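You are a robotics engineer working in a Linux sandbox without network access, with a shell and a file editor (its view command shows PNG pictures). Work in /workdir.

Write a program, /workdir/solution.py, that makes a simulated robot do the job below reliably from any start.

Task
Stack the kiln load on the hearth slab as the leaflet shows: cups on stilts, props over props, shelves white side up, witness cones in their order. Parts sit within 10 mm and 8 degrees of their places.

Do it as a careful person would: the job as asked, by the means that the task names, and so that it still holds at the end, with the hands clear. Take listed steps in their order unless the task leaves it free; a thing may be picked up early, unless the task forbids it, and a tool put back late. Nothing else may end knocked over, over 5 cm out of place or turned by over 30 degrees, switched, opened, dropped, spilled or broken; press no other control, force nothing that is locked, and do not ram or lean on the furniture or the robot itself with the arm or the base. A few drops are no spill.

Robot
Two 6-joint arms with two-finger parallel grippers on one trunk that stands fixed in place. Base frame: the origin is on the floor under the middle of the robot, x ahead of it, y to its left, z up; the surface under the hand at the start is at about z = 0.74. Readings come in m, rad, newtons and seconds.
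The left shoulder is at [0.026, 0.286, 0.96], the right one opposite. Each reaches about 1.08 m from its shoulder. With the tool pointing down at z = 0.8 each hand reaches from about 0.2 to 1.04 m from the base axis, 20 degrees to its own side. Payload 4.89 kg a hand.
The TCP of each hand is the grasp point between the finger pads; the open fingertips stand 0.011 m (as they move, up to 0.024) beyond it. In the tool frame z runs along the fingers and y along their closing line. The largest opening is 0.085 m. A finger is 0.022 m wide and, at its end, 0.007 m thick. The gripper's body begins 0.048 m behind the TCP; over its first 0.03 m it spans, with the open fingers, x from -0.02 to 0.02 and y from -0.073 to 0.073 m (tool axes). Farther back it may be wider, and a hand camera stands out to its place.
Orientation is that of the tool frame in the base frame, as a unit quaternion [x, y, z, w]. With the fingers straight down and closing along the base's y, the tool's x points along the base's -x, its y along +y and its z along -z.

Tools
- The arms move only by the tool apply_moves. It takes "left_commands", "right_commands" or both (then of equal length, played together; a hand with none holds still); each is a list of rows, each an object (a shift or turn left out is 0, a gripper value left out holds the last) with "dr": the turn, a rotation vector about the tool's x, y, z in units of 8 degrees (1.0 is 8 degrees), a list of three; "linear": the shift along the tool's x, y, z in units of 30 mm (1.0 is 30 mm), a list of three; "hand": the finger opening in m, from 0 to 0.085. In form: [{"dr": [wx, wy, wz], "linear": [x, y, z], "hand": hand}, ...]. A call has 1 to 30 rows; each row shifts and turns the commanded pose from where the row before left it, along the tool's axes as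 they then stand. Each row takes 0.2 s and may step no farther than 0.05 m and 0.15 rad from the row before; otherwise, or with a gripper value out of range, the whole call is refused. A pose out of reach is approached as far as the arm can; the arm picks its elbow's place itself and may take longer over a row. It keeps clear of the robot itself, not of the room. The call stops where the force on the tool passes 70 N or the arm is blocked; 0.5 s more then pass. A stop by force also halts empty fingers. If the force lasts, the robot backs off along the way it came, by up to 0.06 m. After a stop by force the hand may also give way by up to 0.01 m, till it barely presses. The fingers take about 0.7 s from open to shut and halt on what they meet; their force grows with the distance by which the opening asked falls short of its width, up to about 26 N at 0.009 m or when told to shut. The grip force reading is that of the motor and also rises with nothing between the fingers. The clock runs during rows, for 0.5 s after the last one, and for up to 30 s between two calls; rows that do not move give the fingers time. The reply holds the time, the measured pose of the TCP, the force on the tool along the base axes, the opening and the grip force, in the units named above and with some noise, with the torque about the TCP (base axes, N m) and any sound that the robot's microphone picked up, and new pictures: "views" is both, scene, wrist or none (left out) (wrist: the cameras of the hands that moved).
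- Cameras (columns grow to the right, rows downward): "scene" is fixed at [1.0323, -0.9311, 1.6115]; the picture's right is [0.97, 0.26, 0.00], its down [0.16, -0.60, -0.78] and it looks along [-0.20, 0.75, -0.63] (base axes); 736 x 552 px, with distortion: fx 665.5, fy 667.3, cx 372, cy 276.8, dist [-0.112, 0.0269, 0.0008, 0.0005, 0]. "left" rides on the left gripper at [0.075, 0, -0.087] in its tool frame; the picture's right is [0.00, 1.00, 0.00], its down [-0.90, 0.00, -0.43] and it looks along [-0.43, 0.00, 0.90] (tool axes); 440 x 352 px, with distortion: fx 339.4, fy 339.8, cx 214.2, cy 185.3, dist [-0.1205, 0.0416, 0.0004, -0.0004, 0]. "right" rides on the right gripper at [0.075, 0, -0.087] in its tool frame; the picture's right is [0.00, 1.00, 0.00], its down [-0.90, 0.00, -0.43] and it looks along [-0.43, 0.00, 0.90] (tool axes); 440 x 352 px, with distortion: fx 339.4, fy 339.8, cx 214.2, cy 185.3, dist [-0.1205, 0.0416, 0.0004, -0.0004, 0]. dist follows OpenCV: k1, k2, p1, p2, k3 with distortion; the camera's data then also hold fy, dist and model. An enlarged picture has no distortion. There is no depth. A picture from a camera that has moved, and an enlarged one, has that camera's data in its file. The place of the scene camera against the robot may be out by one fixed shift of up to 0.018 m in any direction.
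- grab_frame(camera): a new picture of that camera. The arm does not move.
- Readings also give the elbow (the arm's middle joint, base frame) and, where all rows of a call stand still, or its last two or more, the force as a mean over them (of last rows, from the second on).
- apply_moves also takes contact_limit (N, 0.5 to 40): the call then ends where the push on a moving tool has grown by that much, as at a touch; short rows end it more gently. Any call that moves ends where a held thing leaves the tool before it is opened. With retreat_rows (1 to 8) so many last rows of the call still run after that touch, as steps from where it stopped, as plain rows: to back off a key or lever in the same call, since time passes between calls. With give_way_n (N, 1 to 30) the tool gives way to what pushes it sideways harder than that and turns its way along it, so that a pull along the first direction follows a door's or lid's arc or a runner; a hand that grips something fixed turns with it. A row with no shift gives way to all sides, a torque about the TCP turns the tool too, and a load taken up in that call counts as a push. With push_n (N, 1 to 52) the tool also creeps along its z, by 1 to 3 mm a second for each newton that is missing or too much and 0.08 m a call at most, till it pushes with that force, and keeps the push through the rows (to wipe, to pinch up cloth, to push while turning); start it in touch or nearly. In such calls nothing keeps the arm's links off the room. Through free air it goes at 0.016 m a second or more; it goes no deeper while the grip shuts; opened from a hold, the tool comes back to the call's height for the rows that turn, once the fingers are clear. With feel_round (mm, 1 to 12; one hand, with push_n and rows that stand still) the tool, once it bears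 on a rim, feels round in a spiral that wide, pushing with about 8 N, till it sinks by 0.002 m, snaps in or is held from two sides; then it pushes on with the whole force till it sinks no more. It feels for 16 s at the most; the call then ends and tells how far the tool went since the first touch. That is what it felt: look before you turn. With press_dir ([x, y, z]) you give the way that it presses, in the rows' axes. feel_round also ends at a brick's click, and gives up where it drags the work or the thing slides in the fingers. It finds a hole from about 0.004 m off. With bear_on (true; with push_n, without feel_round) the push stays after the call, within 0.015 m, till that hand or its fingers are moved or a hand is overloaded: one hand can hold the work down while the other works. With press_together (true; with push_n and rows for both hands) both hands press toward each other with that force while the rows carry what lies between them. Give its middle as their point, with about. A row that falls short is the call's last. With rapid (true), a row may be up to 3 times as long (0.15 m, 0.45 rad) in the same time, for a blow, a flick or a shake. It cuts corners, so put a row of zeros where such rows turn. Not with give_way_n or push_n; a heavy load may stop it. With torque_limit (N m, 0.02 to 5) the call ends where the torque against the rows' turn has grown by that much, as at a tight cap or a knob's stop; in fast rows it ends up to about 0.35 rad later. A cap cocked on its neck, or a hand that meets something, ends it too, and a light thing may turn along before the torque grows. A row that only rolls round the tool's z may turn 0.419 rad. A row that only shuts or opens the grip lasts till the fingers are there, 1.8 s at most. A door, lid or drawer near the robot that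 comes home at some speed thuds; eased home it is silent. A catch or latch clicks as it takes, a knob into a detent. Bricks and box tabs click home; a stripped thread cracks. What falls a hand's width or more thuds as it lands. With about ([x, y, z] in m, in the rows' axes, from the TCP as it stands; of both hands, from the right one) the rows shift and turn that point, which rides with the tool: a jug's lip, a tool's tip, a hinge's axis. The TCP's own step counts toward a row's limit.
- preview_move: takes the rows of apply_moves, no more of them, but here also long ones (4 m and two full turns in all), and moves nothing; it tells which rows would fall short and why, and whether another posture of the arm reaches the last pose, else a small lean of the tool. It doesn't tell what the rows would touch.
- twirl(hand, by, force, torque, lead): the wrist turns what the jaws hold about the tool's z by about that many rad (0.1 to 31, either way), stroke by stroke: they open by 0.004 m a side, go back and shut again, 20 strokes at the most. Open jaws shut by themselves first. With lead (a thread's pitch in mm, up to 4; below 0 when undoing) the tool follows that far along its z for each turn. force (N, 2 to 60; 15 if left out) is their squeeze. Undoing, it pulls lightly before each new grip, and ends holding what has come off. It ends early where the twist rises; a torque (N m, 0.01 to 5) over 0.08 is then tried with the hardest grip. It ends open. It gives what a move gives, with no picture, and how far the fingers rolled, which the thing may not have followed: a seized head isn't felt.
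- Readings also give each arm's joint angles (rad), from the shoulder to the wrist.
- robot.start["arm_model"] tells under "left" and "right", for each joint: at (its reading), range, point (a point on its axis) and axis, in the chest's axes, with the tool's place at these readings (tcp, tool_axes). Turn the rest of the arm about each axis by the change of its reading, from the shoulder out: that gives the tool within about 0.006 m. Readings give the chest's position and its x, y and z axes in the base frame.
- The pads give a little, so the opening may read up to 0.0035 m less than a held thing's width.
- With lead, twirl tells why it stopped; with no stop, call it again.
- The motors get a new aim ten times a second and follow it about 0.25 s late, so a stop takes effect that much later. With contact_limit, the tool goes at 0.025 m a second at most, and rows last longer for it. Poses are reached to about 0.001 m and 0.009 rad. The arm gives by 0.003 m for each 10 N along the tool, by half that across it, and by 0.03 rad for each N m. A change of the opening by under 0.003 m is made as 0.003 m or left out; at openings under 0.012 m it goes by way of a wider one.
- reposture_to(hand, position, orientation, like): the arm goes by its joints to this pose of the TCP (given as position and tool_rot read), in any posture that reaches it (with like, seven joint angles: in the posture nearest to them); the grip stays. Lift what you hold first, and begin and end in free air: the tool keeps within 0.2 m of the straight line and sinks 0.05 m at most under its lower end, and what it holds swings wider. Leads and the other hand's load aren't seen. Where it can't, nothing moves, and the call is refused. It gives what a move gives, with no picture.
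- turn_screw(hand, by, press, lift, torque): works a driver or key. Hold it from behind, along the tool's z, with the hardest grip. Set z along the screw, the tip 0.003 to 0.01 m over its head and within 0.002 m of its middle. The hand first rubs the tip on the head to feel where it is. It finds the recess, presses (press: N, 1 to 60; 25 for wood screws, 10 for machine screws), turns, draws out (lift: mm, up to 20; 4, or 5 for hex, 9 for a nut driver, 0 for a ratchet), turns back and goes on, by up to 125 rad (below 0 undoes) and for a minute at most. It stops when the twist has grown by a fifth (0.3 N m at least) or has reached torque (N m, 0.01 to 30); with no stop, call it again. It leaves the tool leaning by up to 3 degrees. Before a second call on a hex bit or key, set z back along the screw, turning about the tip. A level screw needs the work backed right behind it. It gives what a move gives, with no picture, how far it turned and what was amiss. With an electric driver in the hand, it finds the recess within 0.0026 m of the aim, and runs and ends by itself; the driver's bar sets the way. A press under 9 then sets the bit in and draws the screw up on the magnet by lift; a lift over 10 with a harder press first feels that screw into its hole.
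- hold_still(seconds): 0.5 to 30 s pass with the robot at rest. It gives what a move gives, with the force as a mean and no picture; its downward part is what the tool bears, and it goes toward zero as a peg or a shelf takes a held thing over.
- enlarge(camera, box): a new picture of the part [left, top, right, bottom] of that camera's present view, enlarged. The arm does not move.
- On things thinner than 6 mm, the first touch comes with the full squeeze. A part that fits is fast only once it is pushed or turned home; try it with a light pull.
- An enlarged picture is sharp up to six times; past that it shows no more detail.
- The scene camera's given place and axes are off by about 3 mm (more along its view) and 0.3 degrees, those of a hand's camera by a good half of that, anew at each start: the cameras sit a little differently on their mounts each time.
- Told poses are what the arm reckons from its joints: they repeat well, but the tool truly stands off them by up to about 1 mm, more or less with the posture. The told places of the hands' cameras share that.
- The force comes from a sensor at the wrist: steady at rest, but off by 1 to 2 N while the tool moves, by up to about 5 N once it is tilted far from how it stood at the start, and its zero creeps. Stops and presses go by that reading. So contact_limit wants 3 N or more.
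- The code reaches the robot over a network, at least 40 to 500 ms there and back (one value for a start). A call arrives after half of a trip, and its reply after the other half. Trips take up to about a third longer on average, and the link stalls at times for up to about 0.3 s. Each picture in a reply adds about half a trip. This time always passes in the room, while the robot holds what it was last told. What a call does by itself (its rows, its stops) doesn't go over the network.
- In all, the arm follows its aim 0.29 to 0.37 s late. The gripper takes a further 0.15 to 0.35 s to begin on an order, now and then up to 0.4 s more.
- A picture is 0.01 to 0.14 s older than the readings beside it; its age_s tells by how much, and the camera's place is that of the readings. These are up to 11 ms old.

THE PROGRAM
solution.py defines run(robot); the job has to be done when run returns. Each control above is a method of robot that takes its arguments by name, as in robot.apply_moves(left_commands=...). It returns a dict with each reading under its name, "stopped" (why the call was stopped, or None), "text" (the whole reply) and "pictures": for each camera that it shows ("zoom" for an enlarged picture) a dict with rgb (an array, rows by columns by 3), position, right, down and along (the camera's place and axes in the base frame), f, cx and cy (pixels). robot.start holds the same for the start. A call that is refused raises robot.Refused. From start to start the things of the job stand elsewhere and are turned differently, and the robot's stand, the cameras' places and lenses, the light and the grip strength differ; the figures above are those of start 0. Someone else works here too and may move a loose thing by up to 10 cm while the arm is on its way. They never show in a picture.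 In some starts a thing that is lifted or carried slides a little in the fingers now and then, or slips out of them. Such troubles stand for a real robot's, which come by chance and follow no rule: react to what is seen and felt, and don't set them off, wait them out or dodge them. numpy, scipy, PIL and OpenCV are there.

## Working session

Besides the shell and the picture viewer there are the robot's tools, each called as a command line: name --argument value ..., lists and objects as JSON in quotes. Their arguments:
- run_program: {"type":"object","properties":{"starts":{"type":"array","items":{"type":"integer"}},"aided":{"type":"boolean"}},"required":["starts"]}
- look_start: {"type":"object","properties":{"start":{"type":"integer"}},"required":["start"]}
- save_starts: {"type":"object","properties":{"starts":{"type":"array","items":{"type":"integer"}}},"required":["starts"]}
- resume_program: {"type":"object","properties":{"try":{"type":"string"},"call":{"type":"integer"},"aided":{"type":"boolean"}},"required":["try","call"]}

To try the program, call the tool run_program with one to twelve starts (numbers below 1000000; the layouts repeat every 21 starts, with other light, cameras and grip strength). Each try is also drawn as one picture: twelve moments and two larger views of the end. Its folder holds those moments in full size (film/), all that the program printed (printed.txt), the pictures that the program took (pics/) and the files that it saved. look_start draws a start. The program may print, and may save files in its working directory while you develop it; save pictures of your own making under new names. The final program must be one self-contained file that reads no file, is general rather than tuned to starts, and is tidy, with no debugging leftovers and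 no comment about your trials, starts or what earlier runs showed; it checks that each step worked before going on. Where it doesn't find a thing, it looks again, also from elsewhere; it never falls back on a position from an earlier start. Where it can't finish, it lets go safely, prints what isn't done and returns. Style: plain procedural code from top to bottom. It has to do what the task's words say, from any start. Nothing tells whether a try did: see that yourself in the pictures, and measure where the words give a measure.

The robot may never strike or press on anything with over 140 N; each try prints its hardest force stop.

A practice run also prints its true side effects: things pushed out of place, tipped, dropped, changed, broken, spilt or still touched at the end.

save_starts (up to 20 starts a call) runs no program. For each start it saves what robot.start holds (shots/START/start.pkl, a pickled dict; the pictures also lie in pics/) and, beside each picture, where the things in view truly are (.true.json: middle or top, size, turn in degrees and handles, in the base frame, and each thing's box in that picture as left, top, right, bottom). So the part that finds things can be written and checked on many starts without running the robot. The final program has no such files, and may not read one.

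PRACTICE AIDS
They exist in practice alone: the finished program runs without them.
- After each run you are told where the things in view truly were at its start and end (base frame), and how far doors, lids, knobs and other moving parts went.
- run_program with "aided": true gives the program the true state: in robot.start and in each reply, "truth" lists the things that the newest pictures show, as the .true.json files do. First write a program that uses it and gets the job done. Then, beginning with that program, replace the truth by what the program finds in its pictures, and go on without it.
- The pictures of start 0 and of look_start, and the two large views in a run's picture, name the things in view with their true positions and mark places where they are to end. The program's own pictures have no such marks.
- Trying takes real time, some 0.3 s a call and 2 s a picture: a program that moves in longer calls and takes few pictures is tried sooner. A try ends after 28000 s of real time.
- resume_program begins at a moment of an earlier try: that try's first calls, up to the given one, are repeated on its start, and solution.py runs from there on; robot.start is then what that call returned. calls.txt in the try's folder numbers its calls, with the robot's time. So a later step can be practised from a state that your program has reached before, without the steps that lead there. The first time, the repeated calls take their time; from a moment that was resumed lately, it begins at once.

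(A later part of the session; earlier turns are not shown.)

```bash
cd /workdir && cat src/d_find.py
```

```text
# ---------------------------------------------------------------- finding the things

RESTING = np.array([0.01, 0.01, 0.0, 0.0, 0.0, 0.3])
ANYHOW = np.array([0.01, 0.01, 0.01, 0.3, 0.3, 0.3])
SHELF_AT_REST = np.array([0.004, 0.004, 0.002, 0.02, 0.02, 0.04])
IN_RACK = np.array([0.005, 0.02, 0.001, 0.002, 0.02, 0.03])
# How much its colour has to stand out, and how much a partly hidden thing is doubted.
NEW, FALLEN, KNOWN = (0.7, 0.3), (0.5, 0.1), (0.25, 0.001)
SHELVES = ('first shelf', 'second shelf')
HOLLOWS = {'holder': ('cone',), 'rack': ('shelf',), 'cup': ('cone',), 'dish': ('cone', 'short prop')}


def upright(R):
    return R[2, 2] > 0.99


def fits_into(name, host):
    return kind(name) in HOLLOWS.get(kind(host), ())


def turned_over(name, p, R, axis=0, angle=np.pi):
    """A thing's pose, turned about one of its own axes through its middle."""
    half, turned = form_of(name)['height'] / 2, R @ about(axis, angle)
    return p + half * (R - turned)[:, 2], turned


def turned_by_pins(p, R, pictures):
    """A stilt's axes, turned so that its pins lie on the dark spots."""
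    turns = R @ about(2, np.radians(np.arange(-60, 60, 2)))
    near = np.concatenate([PINS + offset for offset in ring(0.0008, 0, 4)])
    light = sum(sampled(picture['tones'], project(picture, carried(p, turns, near)))[..., 0].mean(1) * picture['f']
                for picture in pictures)
    return turns[light.argmin()]


def settled(name, p, R, pictures, bodies, play, every_turn=False, wariness=NEW):
    """The fit of a resting thing near that pose: its place, its axes, how sure it is and how much of it shows."""
    form, colour = form_of(name), KINDS[name][1]
    turns = {'slab': (0, 90, 180, 270), 'holder': (0, 180), 'cone': (0, 20, 40, 60, -40, -20)}.get(kind(name), (0,))
    slack = RESTING * [1, 1, 1, 1, 1, form['folds'] > 0 and kind(name) != 'stilt' or not upright(R)]
    fits = [fit(form, colour, p, R @ about(2, np.radians(turn)), pictures, slack, bodies, play)
            for turn in (turns if every_turn else turns[:1])]
    p, R, quality, visible = max(fits, key=lambda found: found[2])
    if kind(name) == 'stilt':
        R = turned_by_pins(p, R, pictures)
    if colour:
        contrast, doubt = wariness
        apart = [body for body in bodies if not fits_into(body['name'], name)]
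        quality *= np.clip(support(form, colour, p[None], R[None], pictures, apart, doubt=doubt)[0] / contrast, 0, 1)
    return p, R, quality, visible


def sightings(name, pictures, bodies, play=0.004, **how):
    """Places where a thing like this one shows, the surest first."""
    found = []
    for p, R in search(form_of(name), KINDS[name][1], pictures, bodies, **how):
        p, R, quality, _ = settled(name, p, R, pictures, bodies, play, every_turn=True)
        found.append((quality, p, R))
    return sorted(found, key=lambda sighting: -sighting[0])


def white_side_out(p, R, pictures, bodies):
    """A shelf's pose, turned over if need be so that its z leaves the white face."""
    patch = np.array([[x, y, 0] for x in (-0.06, -0.03, 0, 0.03, 0.06) for y in (-0.06, -0.03, 0, 0.03, 0.06)])
    over = turned_over(SHELVES[0], p, R)
    vote = 0.0
    for picture in pictures:
        for sign, (origin, axes) in ((1, (p, R)), (-1, over)):
            points = carried(origin, axes, patch)
            pixels = project(picture, points)
            facing = np.maximum(unit(points - picture['eye']) @ axes[:, 2] - 0.08, 0)
            shown = sampled(picture['free'], pixels) * ~hidden(picture['eye'], points, bodies)
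            vote += sign * np.sum(facing * shown * np.sign(sampled(shades(picture, 'white')[1], pixels) - 0.33))
    return (p, R) if vote >= 0 else over


def fit_shelves(places, pictures, play):
    """Fits the shelves that stand in the rack, and puts the rack under them. Gives the worse fit's quality."""
    R, qualities = places['rack'][1], []
    for name in SHELVES:
        *places[name], quality, _ = fit(SHAPES['shelf'], None, *places[name], pictures, IN_RACK,
                                        thing_bodies([name], places), play, R)
        qualities.append(quality)
    middle = np.mean([body_of(name, *places[name])['centre'] for name in SHELVES], axis=0)
    places['rack'] = (np.r_[middle[:2], TABLE], R)
    return min(qualities)


def find_shelves(pictures):
    places = state['places']
    for p, R in search(SHAPES['rack'], 'tan', pictures, thing_bodies(), most=3):
        if R[:, 0] @ (places['slab'][0] - p) > 0:
            R = R @ about(2, np.pi)
        trial = dict(places, rack=(p, R))
        trial.update({name: (p + R @ (slot - [0.0045, 0, 0]), R @ ON_EDGE) for name, slot in zip(SHELVES, RACK_SLOTS)})
        fit_shelves(trial, pictures, 0.014)
        if fit_shelves(trial, pictures, 0.005) > 0.5:
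            places['rack'] = trial['rack']
            for name in SHELVES:
                places[name] = white_side_out(*trial[name], pictures, thing_bodies([name], trial))
            return


def find_fixtures(pictures):
    """Looks in the pictures for the slab, the leaflet and the rack with the shelves, as far as they are not known."""
    places = state['places']
    large = {'slab': {'most': 2, 'play': 0.006},
             'leaflet': {'most': 2, 'play': 0.015, 'lean': LEAFLET_LEAN, 'turns': (-1.4, -0.2)}}
    for _ in range(3):
        for name in [name for name in large if name not in places]:
            for score, p, R in sightings(name, pictures, thing_bodies(), **large[name])[:1]:
                if score > 0.4:
                    places[name] = settled(name, p, R, pictures, thing_bodies(), 0.005)[:2]
        if 'rack' not in places and 'slab' in places:
            find_shelves(pictures)


def refit_fixtures(pictures):
    places = state['places']
    places['leaflet'] = settled('leaflet', *places['leaflet'], pictures, thing_bodies(['leaflet']), 0.005)[:2]
    fit_shelves(places, pictures, 0.005)


def levels_near(z):
    """The heights at which things stand on the table or in the load, the nearest first."""
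    return sorted({TABLE} | {TABLE + place[2] for place in LOAD.values()}, key=lambda level: abs(level - z))


def at_rest(name, p, R):
    """A measured pose, made level and put on the table or the load where it nearly is so."""
    form = form_of(name)
    if 'prop' in name and R[2, 2] < 0:
        p, R = turned_over(name, p, R)
    if abs(R[2, 2]) > 0.99:
        level = about(2, heading(R[:, 0])) @ about(0, np.pi * (R[2, 2] < 0))
        p, R = p + form['height'] / 2 * (R - level)[:, 2], level
    lowest = carried(p, R, form['corners'])[:, 2].min()
    rise = levels_near(lowest)[0] - lowest
    return p + (abs(rise) < 0.004 or lowest < TABLE) * rise * UP, R


def tone_down_slab(picture):
    """Takes the slab out of a picture's map of the tall props' colour, which is only a little richer than its own."""
    outline, saturation = np.zeros_like(picture['free']), shades(picture, 'tan')[1]
    paint(outline, picture, carried(*state['places']['slab'], SHAPES['slab']['corners']), 1)
    if np.sum(outline * picture['free']) > 200:
        richer = np.clip((saturation - np.median(saturation[outline * picture['free'] > 0]) - 0.04) / 0.06, 0, 1)
        colour_map(picture, 'tan')[outline > 0] *= richer[outline > 0]


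def fallen_sightings(name, pictures, bodies, most):
    """Places where a thing like this one shows, on any level and lying anyhow. Upright ones count for more."""
    form, colour = form_of(name), KINDS[name][1]
    turns = {'cone': [(axis, angle) for axis in (0, 2) for angle in (0, 0.35, 0.7, 1.05, -0.35, -0.7, np.pi)],
             'holder': [(0, k * np.pi / 2) for k in range(4)]}
    turns = turns.get(kind(name), [(0, k * np.pi / 2) for k in range(4)] + [(1, np.pi / 2), (1, -np.pi / 2)])
    found = []
    for guess in search_anyhow(form, colour, pictures, bodies, most):
        fits = [fit(form, colour, *turned_over(name, *guess, *turn), pictures, ANYHOW, bodies, 0.004) for turn in turns]
        p, R = at_rest(name, *max(fits, key=lambda option: option[2])[:2])
        foot = body_of(name, p, R)['centre'] - form['height'] / 2 * UP
        standing = [(np.r_[foot[:2], level], about(2, heading(R[:, 0]))) for level in levels_near(foot[2])[:2]]
        for p, R in [(p, R)] + standing:
            p, R, quality, _ = settled(name, p, R, pictures, bodies, 0.003, upright(R), FALLEN)
            found.append((quality - 0.08 - 0.05 * (not upright(R)), p, R))
    return found


def has_room(name, p, R):
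    """Whether a thing could be at that pose without being inside another. Some things have hollows for others."""
    middle = body_of(name, p, R)['centre']
    points = np.r_[middle + 0.6 * (carried(p, R, form_of(name)['rough']) - middle), [middle]]
    return all(distance(body, points).min() > 0 for body in thing_bodies([name])
               if not fits_into(name, body['name']) and not fits_into(body['name'], name))


def find_parts(pictures, fallen=False, sure=0.5):
    """Looks in the pictures for each small part whose place is not known: upright on the table, or fallen anyhow."""
    lost, found = [name for name in unseen() if name in LOAD and name not in SHELVES], []
    for look, name in {KINDS[name]: name for name in lost}.items():
        most = 3 + 2 * list(KINDS.values()).count(look)
        found += [(score, p, R, look) for score, p, R in sightings(name, pictures, thing_bodies(), most=most)]
        if fallen:
            found += [(score, p, R, look) for score, p, R in fallen_sightings(name, pictures, thing_bodies(), most)]
    for name in set(lost) & set(state['lost']):
        p, R, score, visible = settled(name, *at_rest(name, *state['lost'][name]), pictures, thing_bodies(), 0.003, wariness=KNOWN)
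        found += [(score - 0.1, p, R, KINDS[name])] * int(visible > 0.5)
    for score, p, R, look in sorted(found, key=lambda sighting: -sighting[0]):
        name = next((name for name in lost if KINDS[name] == look and name in unseen()), None)
        if name and score > sure and has_room(name, p, R):
            state['places'][name] = (p, R)
            if state['lost']: print('   found', name, '%.2f' % score, 1000 * body_of(name, p, R)['centre'], 'tilt %.0f' % np.degrees(np.arccos(0.99999 * R[2, 2])))  #D


def find_shelf(name, pictures):
    """Looks for a shelf in the rack, on the load, and under the place where it was last."""
    p, R = state['lost'][name]
    guesses = [(p - drop * UP, R) for drop in np.arange(0, 0.1, 0.02)] + [goal_of(name, state['places'])]
    guesses += [joined(*state['places']['rack'], slot - [0.0045, 0, 0], ON_EDGE) for slot in RACK_SLOTS]
    fits = []
    for p, R in guesses:
        for play in (0.012, 0.004):
            p, R, quality, visible = fit(form_of(name), None, p, R, pictures, ANYHOW, thing_bodies(['rack']), play)
        fits.append((quality * (visible > 0.3) * has_room(name, p, R), p, R))
    quality, p, R = max(fits, key=lambda option: option[0])
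    print('   shelf %.2f' % quality, 1000 * p)  #D
    if quality > 0.5:
        state['places'][name] = white_side_out(p, R, pictures, thing_bodies())


def measured(name, pictures, play=0.004):
    """The fit of a thing near its known place: its place, its axes, how sure it is and how much of it shows."""
    (p, R), bodies = state['places'][name], screens(name)
    if name in SHELVES:
        return fit(form_of(name), None, p, R, pictures, SHELF_AT_REST, bodies, play)
    there = settled(name, p, R, pictures, bodies, play, wariness=KNOWN)
    if there[2] > 0.65:
        return there
    beside = max((settled(name, p + offset, R, pictures, bodies, play, wariness=KNOWN) for offset in ring(0.007, 0, 6)),
                 key=lambda option: option[2])
    return beside if beside[2] > max(0.6, there[2] + 0.1) else there


def forget(name):
    state['lost'][name] = state['places'].pop(name)


def note_place(name, p, R):
    """Notes where a thing stands, and that what is seated in it has gone along."""
    places = state['places']
    for part in seated_in(name, places):
        places[part] = joined(p, R, *joined(*inverted(*places[name]), *places[part]))
    places[name] = (p, R)


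def check_places(pictures):
    """Forgets each known thing that should show well in the pictures and does not, and notes those that have shifted."""
    for name in [name for name in ['slab', *LOAD] if name in state['places']]:
        p, R, quality, visible = measured(name, pictures)
        if visible > 0.4 and (quality < 0.55 or np.linalg.norm(p - state['places'][name][0]) > 0.003): print('   check', name, '%.2f %.2f' % (quality, visible), 1000 * (p - state['places'][name][0]))  #D
        if visible > 0.7 and quality < 0.35:
            forget(name)
        elif visible > 0.7 and quality > 0.6 and np.linalg.norm(p - state['places'][name][0]) > 0.005:
            note_place(name, p, R)


def map_table(pictures):
    """Finds the table's left end, and puts low boxes round whatever else lies on it."""
    step = 0.003
    grid = np.stack(np.meshgrid(np.arange(0.06, 1.07, step), np.arange(0.13, 0.9, step), [TABLE]), -1)[:, :, 0]
    points, bodies = grid @ BENCH.T, thing_bodies()
    views, bare = np.zeros(grid.shape[:2]), np.zeros(grid.shape[:2])
    for picture in pictures:
        pixels = project(picture, points)
        shown = (sampled(picture['free'], pixels) > 0) & ~hidden(picture['eye'], points + 0.004 * UP, bodies)
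        views += shown
        bare += shown * sampled(colour_map(picture, 'grey'), pixels)
    share = bare.sum(0) / (views.sum(0) + 1e-9)
    k = np.argmax(share > 0.5)
    state['table end'] = grid[0, k, 0] - step * (share[k] - 0.5) / (share[k] - share[k - 1])
    taken = (views > 0) & (bare < 0.25 * views) & (grid[..., 0] > state['table end'] + 0.006)
    for body in bodies:
        taken &= distance(body, points) > 0.008
    taken = cv2.morphologyEx(taken.astype(np.uint8), cv2.MORPH_OPEN, np.ones((3, 3), np.uint8))
    state['clutter'] = []
    for outline in cv2.findContours(taken, cv2.RETR_EXTERNAL, cv2.CHAIN_APPROX_SIMPLE)[0]:
        middle, size, angle = cv2.minAreaRect(outline)
        if size[0] * size[1] * step ** 2 > 0.00015:
            centre = BENCH @ np.r_[grid[0, 0, :2] + step * np.array(middle), TABLE + 0.009]
            half = np.r_[step * (np.array(size) + 1) / 2, 0.009]
            state['clutter'].append(solid(centre, BENCH @ about(2, np.radians(angle)), half, margin=0.02))


def calibrate(hand, pictures):
    """Finds how a hand's camera sits on its mount, from pictures of the slab that it took from all sides."""
    p, R = state['places']['slab']
    stiffness = 1 / np.array([0.01, 0.01, 0.05] + [0.002] * 3 + [0.003] * 3) ** 2
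    for blur in 0.006 * NARROWING:
        H, g = np.diag(stiffness), -stiffness * np.r_[0, 0, 0, state['mount'][hand]]
        p[2] = TABLE
        for picture in pictures:
            points, push, found, weight = edge_errors(SHAPES['slab'], 'cream', p, R, picture,
                                                      thing_bodies(['slab']), blur)[:4]
            tool = picture['tool'][1]
            J = np.c_[push[:, :2], np.cross(points - p, push)[:, 2],
                      -push @ tool, -np.cross(points - picture['eye'], push) @ tool]
            H, g = H + J.T @ (J * weight[:, None]), g + J.T @ (found * weight)
        step = np.linalg.solve(H, g)
        p, R = p + np.r_[step[:2], 0], about(2, step[2]) @ R
        state['mount'][hand] += step[3:]
        for picture in pictures:
            remount(picture)
    return p, R
```

```bash
cd /workdir && cat src/e_plan.py
```

```text
# ---------------------------------------------------------------- planning

# The leaflet's steps in their order: each part's place on the slab (the slab's frame, from its underside).
LOAD = {
    'first stilt': (*STILT_SPOTS[0], 0.03), 'second stilt': (*STILT_SPOTS[1], 0.03),
    'blue cup': (*STILT_SPOTS[0], 0.043), 'green cup': (*STILT_SPOTS[1], 0.043),
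    'first tall prop': (*PROP_SPOTS[0], 0.03), 'second tall prop': (*PROP_SPOTS[1], 0.03),
    'third tall prop': (*PROP_SPOTS[2], 0.03),
    'first shelf': (0, 0, 0.095), 'holder': (0, -0.0115, 0.104),
    'yellow cone': (-0.027, -0.0115, 0.107), 'pink cone': (0, -0.0115, 0.107), 'purple cone': (0.027, -0.0115, 0.107),
    'first short prop': (*PROP_SPOTS[0], 0.104), 'second short prop': (*PROP_SPOTS[1], 0.104),
    'third short prop': (*PROP_SPOTS[2], 0.104),
    'second shelf': (0, 0, 0.154), 'dish': (0, -0.01, 0.163),
}
# Parts that go by where another part truly stands.
SEATS = {'blue cup': 'first stilt', 'green cup': 'second stilt',
         'yellow cone': 'holder', 'pink cone': 'holder', 'purple cone': 'holder'}
# How each kind is held: its width, the heights of the fingers' lowest corner and of their contact,
# how far the grip is told to shut past the width, and the degrees between the turns that suit it.
GRIPS = {
    'stilt': (0.034, 0.0025, 0.006, 0.009, 10), 'cup': (0.0494, 0.014, 0.031, 0.006, 10),
    'tall prop': (0.026, 0.028, 0.046, 0.01, 10), 'short prop': (0.026, 0.015, 0.033, 0.01, 10),
    'holder': (0.027, 0.003, 0.007, 0.01, 180), 'cone': (0.0145, 0.005, 0.008, 0.0105, 10),
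    'dish': (0.0584, 0.005, 0.019, 0.007, 10), 'shelf': (0.009, 0, 0, 0.009, 90),
}
HIGHER = {'tall prop': [0.017], 'short prop': [0.012], 'cup': [0.012], 'cone': [0.007]}
LEEWAY = {'shelf': 0.006, 'holder': 0.006, 'dish': 0.006}
SPARE = 0.014
AWKWARD = 4.0
TUCKED = np.array([0.3, -0.9, 2.0, 1.1, 1.57, 0.3])


def goal_of(name, places):
    seat = SEATS.get(name)
    if seat and in_place(seat, places):
        return joined(*places[seat], np.subtract(LOAD[name], LOAD[seat]), np.eye(3))
    return joined(*places['slab'], LOAD[name], np.eye(3))


def in_place(name, places):
    if name not in places or 'slab' not in places:
        return False
    p, R = joined(*inverted(*goal_of(name, places)), *places[name])
    folds = form_of(name)['folds']
    twist = abs(wrap(heading(R[:, 0]), 2 * np.pi / folds)) if folds else 0.0
    off = np.linalg.norm(p) + (name == 'holder') * 0.015 * twist
    return off < LEEWAY.get(kind(name), 0.004) and R[2, 2] > 0.997 and twist < np.radians(6)


def seated_in(name, places):
    return [part for part, seat in SEATS.items() if seat == name and part in places and np.linalg.norm(
        joined(*places[seat], np.subtract(LOAD[part], LOAD[seat]), np.eye(3))[0] - places[part][0]) < 0.006]


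def to_do():
    return [name for name in LOAD if not in_place(name, state['places'])]


def grip_width(name, R):
    """How wide a thing is between the fingers, where the tool has these axes in its frame."""
    return form_of(name)['height'] if np.abs(R[..., 2, 1]).max() > 0.9 else GRIPS[kind(name)][0]


def joined(p, R, q, S):
    """The pose (q, S), given in the frame (p, R), in the base frame."""
    return p + np.einsum('...ij,...j->...i', R, q), R @ S


def inverted(p, R):
    return -R.T @ p, R.T


def lies_flat(name, place):
    return kind(name) == 'cone' and abs(place[1][2, 2]) < 0.3


def grasps(name, place, goal):
    """Tool poses in a thing's frame and what they cost, by kind of grasp and by turn round the thing.

    A cone turns in the fingers unless it is held square; one that lies flat can only be nipped by its lower edges.
    A thing in an awkward spot may have to be taken higher up. A prop that is to be laid down is held by its ends.
    """
    width, low, contact, _, step = GRIPS[kind(name)]
    turns = about(2, np.radians(np.arange(0, 360, step)))
    found = []
    if kind(name) == 'shelf':
        for aside, skew, depth, side in product(np.arange(-4, 5) * 0.012, np.radians(np.arange(-60, 61, 10)),
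                                                (0.012, 0.005, -0.002), (-1, 1)):
            R = pointing(np.pi / 2 + skew, np.pi / 2) @ about(2, side * np.pi / 2)
            found.append(([aside, -0.08, width / 2] + min(depth, 0.04 - 0.02 * np.tan(abs(skew))) * R[:, 2], R,
                          (aside / 0.03) ** 2 + skew ** 2 + 50 * (0.012 - depth)))
    elif not upright(goal[1]):
        length = form_of(name)['height']
        for aside, side, depth in product((0.0, -0.005, 0.005, -0.01, 0.01), (-1, 1), (0.005, 0.0)):
            R = pointing(0.0, np.pi / 2) @ about(2, side * np.pi / 2)
            found.append(([depth, aside, length / 2] - fingertip(length) * R[:, 2], R, 100 * (abs(aside) + 0.005 - depth)))
    elif lies_flat(name, place):
        for tilt in np.radians([35, -35, 45, -45, 55, -55, -65]):
            R, depth = pointing(0.0, tilt), 0.0038 - 0.011 * np.cos(tilt)
            tip = [np.sign(tilt) * depth, 0, 0.003 + 0.011 * np.sin(abs(tilt))]
            found.append((tip - fingertip(width) * R[:, 2], R, 0.0))
    else:
        awkward = place[0][2] > TABLE + 0.002 or not upright(place[1]) or goal[0][2] <= TABLE
        rises = [0.0] + (HIGHER.get(kind(name), []) if awkward else [])
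        for rise, tilt in product(rises, np.radians([0, 12, -12, 24, -24, 35, -35, 45, -45, 55, -55, -65, -75, -82])):
            R, height = pointing(0.0, tilt), low + rise + 0.011 * np.sin(abs(tilt))
            past = np.clip((contact - height) * np.tan(abs(tilt)), min(0.008, 0.013 * abs(tilt)), 0.014)
            for depth, risk in [(past, 0.0), (0.003, 1.0)][:1 + (abs(tilt) > 0.7)]:
                found.append(([np.sign(tilt) * depth, 0, height] - fingertip(width) * R[:, 2], R,
                              0.8 * tilt ** 2 + risk + 100 * rise))
    p, R, cost = (np.array(column) for column in zip(*found))
    p, R = joined(0, turns, p[:, None], R[:, None])
    cost = cost[:, None] + np.zeros(len(turns))
    if kind(name) == 'cone':
        reach = turns[..., 1] @ ring(CONE_FOOT, 0, 3).T
        p += (reach.max(1) + reach.min(1))[:, None] / 2 * turns[..., 1]
        skew = np.ptp(reach, axis=1) - 1.5 * CONE_FOOT
        cost += np.where(is_socket(name, goal) & (skew > 0.0001), np.inf, 300 * skew)
    if lies_flat(name, place):
        cost[:, np.abs((place[1] @ turns)[:, 2, 1]) > 0.09] = np.inf
    return p, R, cost


def held_balls(name, p, R):
    """Small balls all through a thing that has this pose in the tool frame."""
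    body = body_of(name, np.zeros(3), np.eye(3))
    points = np.array(list(product(*(np.linspace(-h, h, int(h / 0.01) + 2) for h in body['half']))))
    if body['round']:
        points[:, :2] /= np.maximum(1, np.hypot(*points[:, :2].T) / body['half'][0])[:, None]
    return np.c_[carried(p, R, points + body['centre']), np.full(len(points), 0.001)]


def strain(q):
    """What it costs to pass through joint angles near those at which the arm moves badly."""
    near = np.stack([0.6 - q[..., 2], 0.55 - np.abs(q[..., 4]), np.abs(q[..., 5]) - 2.6, np.abs(q[..., 4]) - 2.5])
    return 6 * (np.maximum(near, 0) ** 2).max(-1).sum(0)


def surroundings(hand, name, places):
    """The bodies round a thing that a hand is to move, and which of them are small parts not yet in their places."""
    along = seated_in(name, places) if name == 'holder' and name in places else []
    bodies = room() + other_arm(hand, TUCKED) + state['clutter'] + thing_bodies([name] + along, places)
    loose = [part for part in LOAD if part not in SHELVES and not in_place(part, places)]
    return bodies, np.array([body.get('name') in loose for body in bodies])


def is_socket(name, goal):
    return kind(name) == 'cone' and goal[0][2] > TABLE + 0.05


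def stances(hand, name, place, grasp, bodies, loose, clearance, in_socket=False):
    """For grasps of a thing at a place: the tool's poses, whether its wrist is flipped, what it costs to come along
    the fingers and to leave upward, and which of the bodies are in the way. Only loose things may be."""
    flipped = kind(name) == 'shelf' and place[1][2, 2] > 0.7
    p, R = joined(*place, *grasp)
    lift = (0.008 if lies_flat(name, place) else 0.004) * UP
    shifts = [lift, lift - 0.03 * R[..., 2], -0.07 * R[..., 2], 0.025 * UP, 0.05 * UP]
    q, ok = inverse(hand, np.stack([p + in_socket * 0.006 * UP + shift for shift in shifts], -2),
                    R[..., None, :, :], flipped)
    ok = ok.all(-1)
    least = np.zeros(ok.shape + (len(bodies),))
    if ok.any():
        least[ok] = gaps(*arm_balls(hand, q[ok], gripper_balls(grip_width(name, grasp[1]) + SPARE)), bodies, 0.02).min(-2)
    cost = strain(q) + 2 * ((1 - np.maximum(least, clearance) / 0.02) ** 2).sum(-1)
    cost += in_socket * 6 * (0.15 - R[..., 2, 0]) ** 2
    for at, axes in state['shunned'][hand]:
        cost += 4 * (np.linalg.norm(p - at, axis=-1) < 0.13) * (np.linalg.norm(R - axes, axis=(-1, -2)) < 0.5)
    if kind(name) == 'shelf':
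        cost += (np.sum(np.cross(p + 0.008 * R[..., 2] - place[0], UP) * R[..., 1], -1) / 0.02) ** 2
    blocked = least < clearance
    cost = np.where(ok & ~(blocked & ~loose).any(-1), cost + 3 * blocked.sum(-1), np.inf)
    return p, R, flipped, cost, blocked


def best_plan(name, goal, places, hand_there=None):
    """The cheapest way to take a thing from its place to the goal, by either hand or by one that is already there.

    A plan names the loose things that would have to be moved out of its way.
    """
    at, axes = places[name]
    p, R, cost = grasps(name, places[name], goal)
    ends = [(at, axes)] + ([turned_over(name, at, axes)] if 'prop' in name and not upright(axes) else [])
    turns = p.shape[1]
    period = max(1, turns // (form_of(name)['folds'] or turns))
    alike = (np.arange(turns)[:, None] - np.arange(turns)) % period == 0
    best, clearance = {'cost': np.inf, 'blockers': []}, 0.003 if hand_there else 0.005
    for hand, place in product([hand_there] if hand_there else HANDS, ends):
        extra = 0.8 * (hand == 'left')
        if best['cost'] < extra:
            continue
        bodies, loose = surroundings(hand, name, places)
        loose &= not hand_there
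        tool, axes, flipped, taking, hits = stances(hand, name, place, (p, R), bodies, loose, clearance)
        leaving, more_hits = stances(hand, name, goal, (p, R), bodies, loose, clearance, is_socket(name, goal))[3:]
        if hand_there:
            taking += 0.5 * np.linalg.norm(axes - pose(hand)[1], axis=(-1, -2))
        total = np.where(alike, extra + (cost + taking)[:, :, None] + leaving[:, None], np.inf)
        k, i, j = np.unravel_index(total.argmin(), total.shape)
        if total[k, i, j] < best['cost']:
            filled = held_balls(name, *goal)
            in_the_way = hits[k, i] | more_hits[k, j] | loose & (gaps(filled[:, :3], filled[:, 3], bodies) < 0.002)
            best = {'cost': total[k, i, j], 'name': name, 'goal': goal, 'hand': hand, 'grasp': (p[k, i], R[k, i]),
                    'stance': (tool[k, i], axes[k, i], flipped), 'back': -axes[k, i, :, 2], 'width': grip_width(name, R) + SPARE,
                    'blockers': [bodies[n]['name'] for n in np.flatnonzero(in_the_way)]}
    return best


def cramped_plan(name, earlier=None):
    """A plan to draw a round thing out of a cramped corner, found by trial or by improving on an earlier one.

    The trials vary the fingers' heading and tilt, how high and how far in their tips are, and the heading and tilt
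    of the way in. The thing may stand off the middle till the fingers shut.
    """
    (width, lowest), place = GRIPS[kind(name)][:2], state['places'][name]
    low = np.array([0.0, -1.4, lowest + 0.011, 0.002, -0.55, -0.4])
    high = np.array([1.6, 1.4, max(form_of(name)['height'] - 0.013, low[2]), 0.012, 0.55, 0.0])
    best = {'cost': np.inf, 'blockers': []}
    for hand, flipped, aside in [earlier['how']] if earlier else product(HANDS, (False, True), (0.0, 0.009)):
        bodies, loose = surroundings(hand, name, state['places'])
        spread = width + 0.01 + 2 * aside
        x = earlier['trial'][None] if earlier else chance.uniform(low, high, (2500, len(low)))
        for scatter in (0.1, 0.1, 0.07, 0.05, 0.03, 0.02, 0.02, 0.01, 0.005, 0.0)[5 * bool(earlier):]:
            R = pointing(x[:, 0] + np.pi * (x[:, 1] < 0), x[:, 1])
            ahead, left = np.moveaxis(about(2, x[:, 0]), -1, 0)[:2]
            p = place[0] + x[:, 2:3] * UP + x[:, 3:4] * ahead - fingertip(width) * R[..., 2]
            back = -pointing(x[:, 0] + x[:, 4], np.abs(x[:, 1]) + x[:, 5])[..., 2]
            way = [d * back for d in (0, 0.01, 0.02, 0.04, 0.07, 0.11)] + [d * back + 0.006 * UP for d in (0, 0.055)]
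            q, ok = inverse(hand, np.stack(way, 1) + (p + aside * left)[:, None], R[:, None], flipped)
            ok = ok.all(1)
            if not ok.any():
                break
            least = np.zeros((len(x), len(bodies) + 1))
            least[ok] = gaps(*arm_balls(hand, q[ok], gripper_balls(spread)), bodies + [body_of(name, *place)], 0.02).min(1)
            nearness = np.where(least > 0, np.exp(-np.abs(least) / 0.005), 1 - least / 0.005)
            firm = np.where(loose, np.minimum(nearness[:, :-1], 0.3), nearness[:, :-1])
            cost = np.where(ok, strain(q) + 4 * firm[:, 1:].sum(1) + nearness[:, 0] + nearness[:, -1] ** 2
                            + 60 * (0.012 - x[:, 3] + aside) + 0.7 * flipped, np.inf)
            order = np.argsort(cost)[:10]
            k = order[0]
            if cost[k] < best['cost'] and least[k, :-1][~loose].min() > -0.001:
                best = {'cost': cost[k], 'name': name, 'goal': None, 'hand': hand, 'back': back[k], 'width': spread,
                        'grasp': joined(*inverted(*place), p[k], R[k]),
                        'stance': (p[k] + aside * left[k], R[k], flipped), 'how': (hand, flipped, aside), 'trial': x[k],
                        'blockers': [bodies[n]['name'] for n in np.flatnonzero(loose & (least[k, :-1] < 0.006))]}
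                best['gaps'] = {str((bodies + [{'name': 'self'}])[n].get('name', n)): round(float(1000 * least[k, n]), 1) for n in np.flatnonzero(least[k] < 0.015)}  #D
            x = np.repeat(x[order], 16, 0)
            x = np.clip(x + chance.normal(0, scatter, x.shape) * (high - low) * (np.arange(len(x)) > 0)[:, None], low, high)
    return best


def free_spots(away_from):
    """Spots on the table with room round them, clear of the shelves' way to the slab and of that point."""
    spots = np.array(list(product(np.arange(0.26, 0.9, 0.02), np.arange(0.18, 0.56, 0.02), [TABLE]))) @ BENCH.T
    room_round = np.min([distance(body, spots + 0.008 * UP) for body in state['clutter'] + thing_bodies()], 0)
    far = np.linalg.norm((spots - away_from)[:, :2], axis=1)
    cost = (far - 40 * np.minimum(room_round, 0.09)
            + 10 * np.maximum(0.42 - np.linalg.norm(spots - state['places']['slab'][0], axis=1), 0))
    cost[(far < 0.06) | (room_round < 0.05)] = np.inf
    while np.isfinite(cost.min()):
        spot = spots[cost.argmin()]
        cost[np.linalg.norm(spots - spot, axis=1) < 0.07] = np.inf
        yield spot


def rests(name, spot, lying):
    """Poses for a thing at a spot on the table: standing, and for a prop that is lying, lying too."""
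    form = form_of(name)
    turns = about(2, np.radians({0: [0], 3: [0, 40, 80]}.get(form['folds'], [0, 90, 180, 270])))
    laid = about(2, np.radians([15, 75, 135])) @ ON_EDGE if lying and 'prop' in name else []
    return [(spot, R) for R in turns] + [(spot + form['radius'] * UP - form['height'] / 2 * R[:, 2], R) for R in laid]


def plan_aside(name):
    """A plan that takes a thing to a place on the table from which it can go on well, with the cost of both."""
    places, best = state['places'], {'cost': np.inf, 'blockers': []}
    for rank, spot in enumerate(islice(free_spots(places[name][0]), 10)):
        for place in rests(name, spot, not upright(places[name][1])):
            plan = best_plan(name, place, places)
            if plan['cost'] < best['cost']:
                later = places_at_turn(name) | {name: place}
                plan['cost'] += best_plan(name, goal_of(name, later), later)['cost'] + 0.3 * rank
                best = min(best, plan, key=lambda option: option['cost'])
        if best['cost'] < AWKWARD + rank or rank == 2 and best['cost'] == np.inf:
            break
    if best['cost'] > AWKWARD + 1 and form_of(name)['height'] > 0.02 and upright(places[name][1]):
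        return min(best, cramped_plan(name), key=lambda option: option['cost'])
    return best


def places_at_turn(name):
    """Where things will be when it is this part's turn."""
    later = dict(state['places'])
    for earlier in list(LOAD)[:list(LOAD).index(name)]:
        if not in_place(earlier, later):
            later[earlier] = goal_of(earlier, later)
    return later


def next_plan(name):
    """The next move toward this step: the part to its place, or first that part or another to a handier one.

    Before a shelf goes on, parts that would be awkward to take beside it are moved too.
    """
    plan = None
    for part in to_do()[::-1] if name == SHELVES[0] else [name]:
        if part == name or part not in SHELVES:
            later = places_at_turn(part)
            plan = best_plan(part, goal_of(part, later), later)
            aside = plan_aside(part) if part not in SHELVES and plan['cost'] > AWKWARD else plan
            if aside['cost'] + 2 < plan['cost']:
                plan = aside
                break
    for _ in range(3):
        if plan['blockers']:
            plan = plan_aside(plan['blockers'][0])
    if plan['blockers'] or not np.isfinite(plan['cost']):
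        forget(name)
        raise RuntimeError('no hand can get at the ' + name)
    return plan
```

```bash
cd /workdir && cat src/f_look.py
```

```text
# ---------------------------------------------------------------- getting about

# The arm's joints on either side of the wrist's stretched-out posture, with the fingers level and inward.
CROSSING = {'right': np.array([0.0, 0.45, 1.5, 1.95 - np.pi / 2, 0.3, np.pi / 2]),
            'left': np.array([0.35, 0.45, 1.5, 1.95 - np.pi / 2, 0.3, np.pi / 2])}


def checked(reply):
    if reply['stopped']:
        raise RuntimeError('a move was stopped: %s' % reply['stopped'])
    return reply


def arrived(reply, hand, p, R):
    """Makes sure that a move ended at its aim. An aim that the arm fell short of is shunned from then on."""
    checked(reply)
    for waited in (False, True):
        if np.linalg.norm(pose(hand)[0] - p) < 0.005 and np.abs(pose(hand)[1] - R).max() < 0.06:
            return
        if not waited:
            checked(send(hand, [{}] * 4))
    state['shunned'][hand].append((p, R))
    raise RuntimeError('the %s arm fell short' % hand)


def hand_balls(hand, width=0.0):
    """Balls that cover a hand, opened at least this wide, and what it holds."""
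    balls = gripper_balls(max(width, opening(hand)))
    return np.concatenate([balls, held_balls(*state['held'][hand])]) if hand in state['held'] else balls


def cross(hand):
    """Passes the stretched-out posture of the wrist, which rows cannot."""
    q = CROSSING[hand] * [1, 1, 1, 1, np.sign(joints(hand)[4]), np.sign(joints(hand)[5])]
    travel(hand, q)
    q[4] = -q[4]
    p, R = forward(hand, q)[:2]
    checked(noted(state['robot'].reposture_to(hand=hand, position=list(p), like=list(np.insert(q, 2, 0)),
                                              orientation=list(Rotation.from_matrix(R).as_quat()))))


def travel(hand, q, width=None, **options):
    """Takes an arm to these joint angles by a free way, and sets its opening to the width."""
    if q[4] * joints(hand)[4] < 0:
        cross(hand)
    way = find_way(hand, joints(hand), q, hand_balls(hand, width or 0.0), obstacles(hand))
    if way is None:
        raise RuntimeError('the %s arm has no free way' % hand)
    reply = follow(hand, way, 0.7 if hand in state['held'] else 1.0, width, **options)
    arrived(reply, hand, *forward(hand, q)[:2])


def shift_to(hand, p, R=None, step=0.01, **options):
    R = pose(hand)[1] if R is None else R
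    arrived(straight(hand, p, R, step, **options), hand, p, R)


def backed_off(hand, stance, direction, least, width=0.0):
    """Joint angles at least that far from a stance, and as far as it takes to be well clear of everything."""
    p, R, flipped = stance
    q, ok = inverse(hand, p + np.arange(least, 0.115, 0.01)[:, None] * direction, R, flipped)
    q = q[:max(1, np.argmin(np.r_[ok, False]))]
    return q[np.argmax(np.minimum(arm_gap(hand, q, hand_balls(hand, width), obstacles(hand)), 0.018))]


def back_off(hand, direction, least, **options):
    q = backed_off(hand, (*pose(hand), joints(hand)[4] < 0), direction, least)
    shift_to(hand, forward(hand, q)[0], **options)


def park(hand):
    if np.abs(joints(hand) - TUCKED).max() > 0.05:
        travel(hand, TUCKED)


# ---------------------------------------------------------------- looking

# What the first pictures look at (bench frame), from how far, how steeply, and toward which heading.
SURVEY = [((0.85, 0.42, 0.74), 0.48, 65, 30), ((0.89, 0.66, 0.83), 0.42, 50, 45), ((0.8, 0.66, 0.83), 0.42, 60, 15),
          ((0.55, 0.78, 0.87), 0.58, 42, 45), ((0.56, 0.66, 0.74), 0.42, 70, 45), ((0.29, 0.69, 0.74), 0.45, 65, 60),
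          ((0.3, 0.45, 0.74), 0.48, 70, 45), ((0.55, 0.4, 0.74), 0.48, 70, 45)]
# Where small and large things may stand while their places are not known.
LOW_ZONE = solid(BENCH @ [0.6, 0.53, 0.76], BENCH, [0.48, 0.41, 0.06])
HIGH_ZONES = [solid(BENCH @ [0.62, 0.82, 0.88], BENCH, [0.3, 0.12, 0.16]),
              solid(BENCH @ [0.85, 0.62, 0.82], BENCH, [0.15, 0.2, 0.1])]


def picture_of(hand):
    """The view of a hand's camera, from the last reply if that has one."""
    if hand not in state['reply'].get('pictures', {}):
        state['reply'] = dict(state['reply'], pictures=state['robot'].grab_frame(camera=hand)['pictures'])
    return prepared(state['reply']['pictures'][hand], hand)


def enlarged(hand, points):
    """A new, enlarged picture of the part of a hand's view that shows these points."""
    lens = state['lens'][hand]
    pixels = project(lens, carried(*lens['tool'], carried(*inverted(*pose(hand)), points))) - BORDER
    half = FRAME / 2 * np.clip(((1.1 * np.ptp(pixels, axis=0) + 24) / FRAME).max(), 0.17, 0.99)
    middle = np.clip((pixels.min(0) + pixels.max(0)) / 2, half, FRAME - half)
    reply = state['robot'].enlarge(camera=hand, box=[int(v) for v in np.r_[middle - half, middle + half]])
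    return prepared(reply['pictures']['zoom'], hand)


def viewpoints(hand, target, away, slope, bearing, but=()):
    """Joint angles from which the hand's camera sees the target, about that steeply and toward that heading."""
    yaw, tilt = (a.ravel() for a in np.meshgrid(np.radians(np.arange(0, 360, 15)), np.radians(np.arange(-50, 41, 5))))
    R = pointing(yaw, tilt)
    sight = R @ about(1, 0.08 - CAMERA_LEAN) @ UP
    q, ok = inverse(hand, target - away * sight - R @ CAMERA_PLACE, R)
    ok &= (q[:, 2] > 0.35) & ~hidden(target, target - away * sight, thing_bodies(but))
    wanted = about(2, np.radians(bearing)) @ about(1, np.radians(90 + slope)) @ UP
    cost = 3 * np.linalg.norm(sight - wanted, axis=1) + 0.5 * np.abs(wrap(yaw - np.radians(bearing)))
    bodies = obstacles(hand)
    for k in np.argsort(cost):
        if ok[k] and arm_gap(hand, q[k], gripper_balls(WIDEST), bodies) > 0.03:
            yield q[k]


def view(hand, target, away, slope, bearing, but=KINDS):
    """Takes the hand's camera to where it sees the target. Gives a list of that one picture, or an empty one."""
    if joints(hand)[4] < 0:
        cross(hand)
    for farther in (0.0, 0.06, 0.12):
        for q in islice(viewpoints(hand, target, away + farther, slope, bearing, but), 6):
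            if find_way(hand, joints(hand), q, gripper_balls(WIDEST), obstacles(hand)):
                travel(hand, q, WIDEST, views='wrist')
                return [picture_of(hand)]
    return []


def survey(attempt):
    """Pictures from all over the table, from other places at each attempt."""
    side = (0, 1, -1)[attempt % 3]
    park('left')
    return [picture for target, away, slope, bearing in SURVEY
            for picture in view('right', BENCH @ np.add(target, [0.05 * side, 0.04 * side, 0]), away, slope, bearing + 25 * side)]


def unseen():
    return [name for name in KINDS if name not in state['places'] and name not in held_names()]


def held_names():
    return [name for name, *_ in state['held'].values()]


def get_to_know():
    """Finds the things on the table and how the cameras sit. Till then the arms keep high above it."""
    state['unknown'], pictures, close = [LOW_ZONE] + HIGH_ZONES, [], []
    for attempt in range(3):
        pictures += survey(attempt)
        find_fixtures(pictures)
        if all(name in state['places'] for name in ('slab', 'leaflet', 'rack')):
            break
    else:
        raise RuntimeError('the slab, the leaflet or the rack was not found')
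    state['unknown'] = [LOW_ZONE]
    for hand in HANDS[::-1]:
        park(other(hand))
        middle = state['places']['slab'][0] + 0.03 * UP
        close = [picture for bearing in (20, 110, 200, -70) for picture in view(hand, middle, 0.3, 65, bearing)]
        state['places']['slab'] = calibrate(hand, close)
    for picture in pictures:
        remount(picture)
    refit_fixtures(pictures)
    pictures += close
    for attempt in (1, 2, 3):
        find_parts(pictures)
        if not unseen() or attempt == 3:
            break
        pictures += survey(attempt)
    map_table(pictures)
    state['unknown'] = []


def unsafe_zones():
    """Where a part may stand or lie while its place is not known."""
    slab = state['places'].get('slab') or state['lost']['slab']
    return [LOW_ZONE, solid(slab[0] + 0.1 * UP, slab[1], [0.11, 0.11, 0.11])] if unseen() else []


def take_stock():
    """Checks the things round the last lost part, or else round the load. Then looks for all that are missing,
    from other sides and at last all over the table."""
    pictures = []
    for attempt in range(4):
        state['unknown'] = unsafe_zones()
        park('left')
        spot = (state['lost'][unseen()[-1]] if unseen() and unseen()[-1] in state['lost'] else state['places']['slab'])[0]
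        on_load = 'slab' in state['places'] and np.linalg.norm((spot - state['places']['slab'][0])[:2]) < 0.12
        target = np.r_[spot[:2], TABLE + (0.07 if on_load else 0.01)]
        if attempt < 2:
            new = [picture for bearing in ((45, -25, 115), (170, 80, 10, -80))[attempt]
                   for picture in view('right', target, 0.38 - 0.06 * attempt, 58 + 8 * attempt, bearing)]
        else:
            new = survey(attempt + 1)
        if not new:
            continue
        pictures = pictures[:7] + new
        check_places(new)
        find_fixtures(pictures)
        for picture in new if 'slab' in state['places'] else []:
            tone_down_slab(picture)
        for name in set(SHELVES) & set(unseen()):
            find_shelf(name, pictures)
        find_parts(pictures, True, 0.57 - 0.04 * attempt)
        print('   looked', attempt, unseen())  #D
        if not unseen():
            break
    state['unknown'] = unsafe_zones()
```

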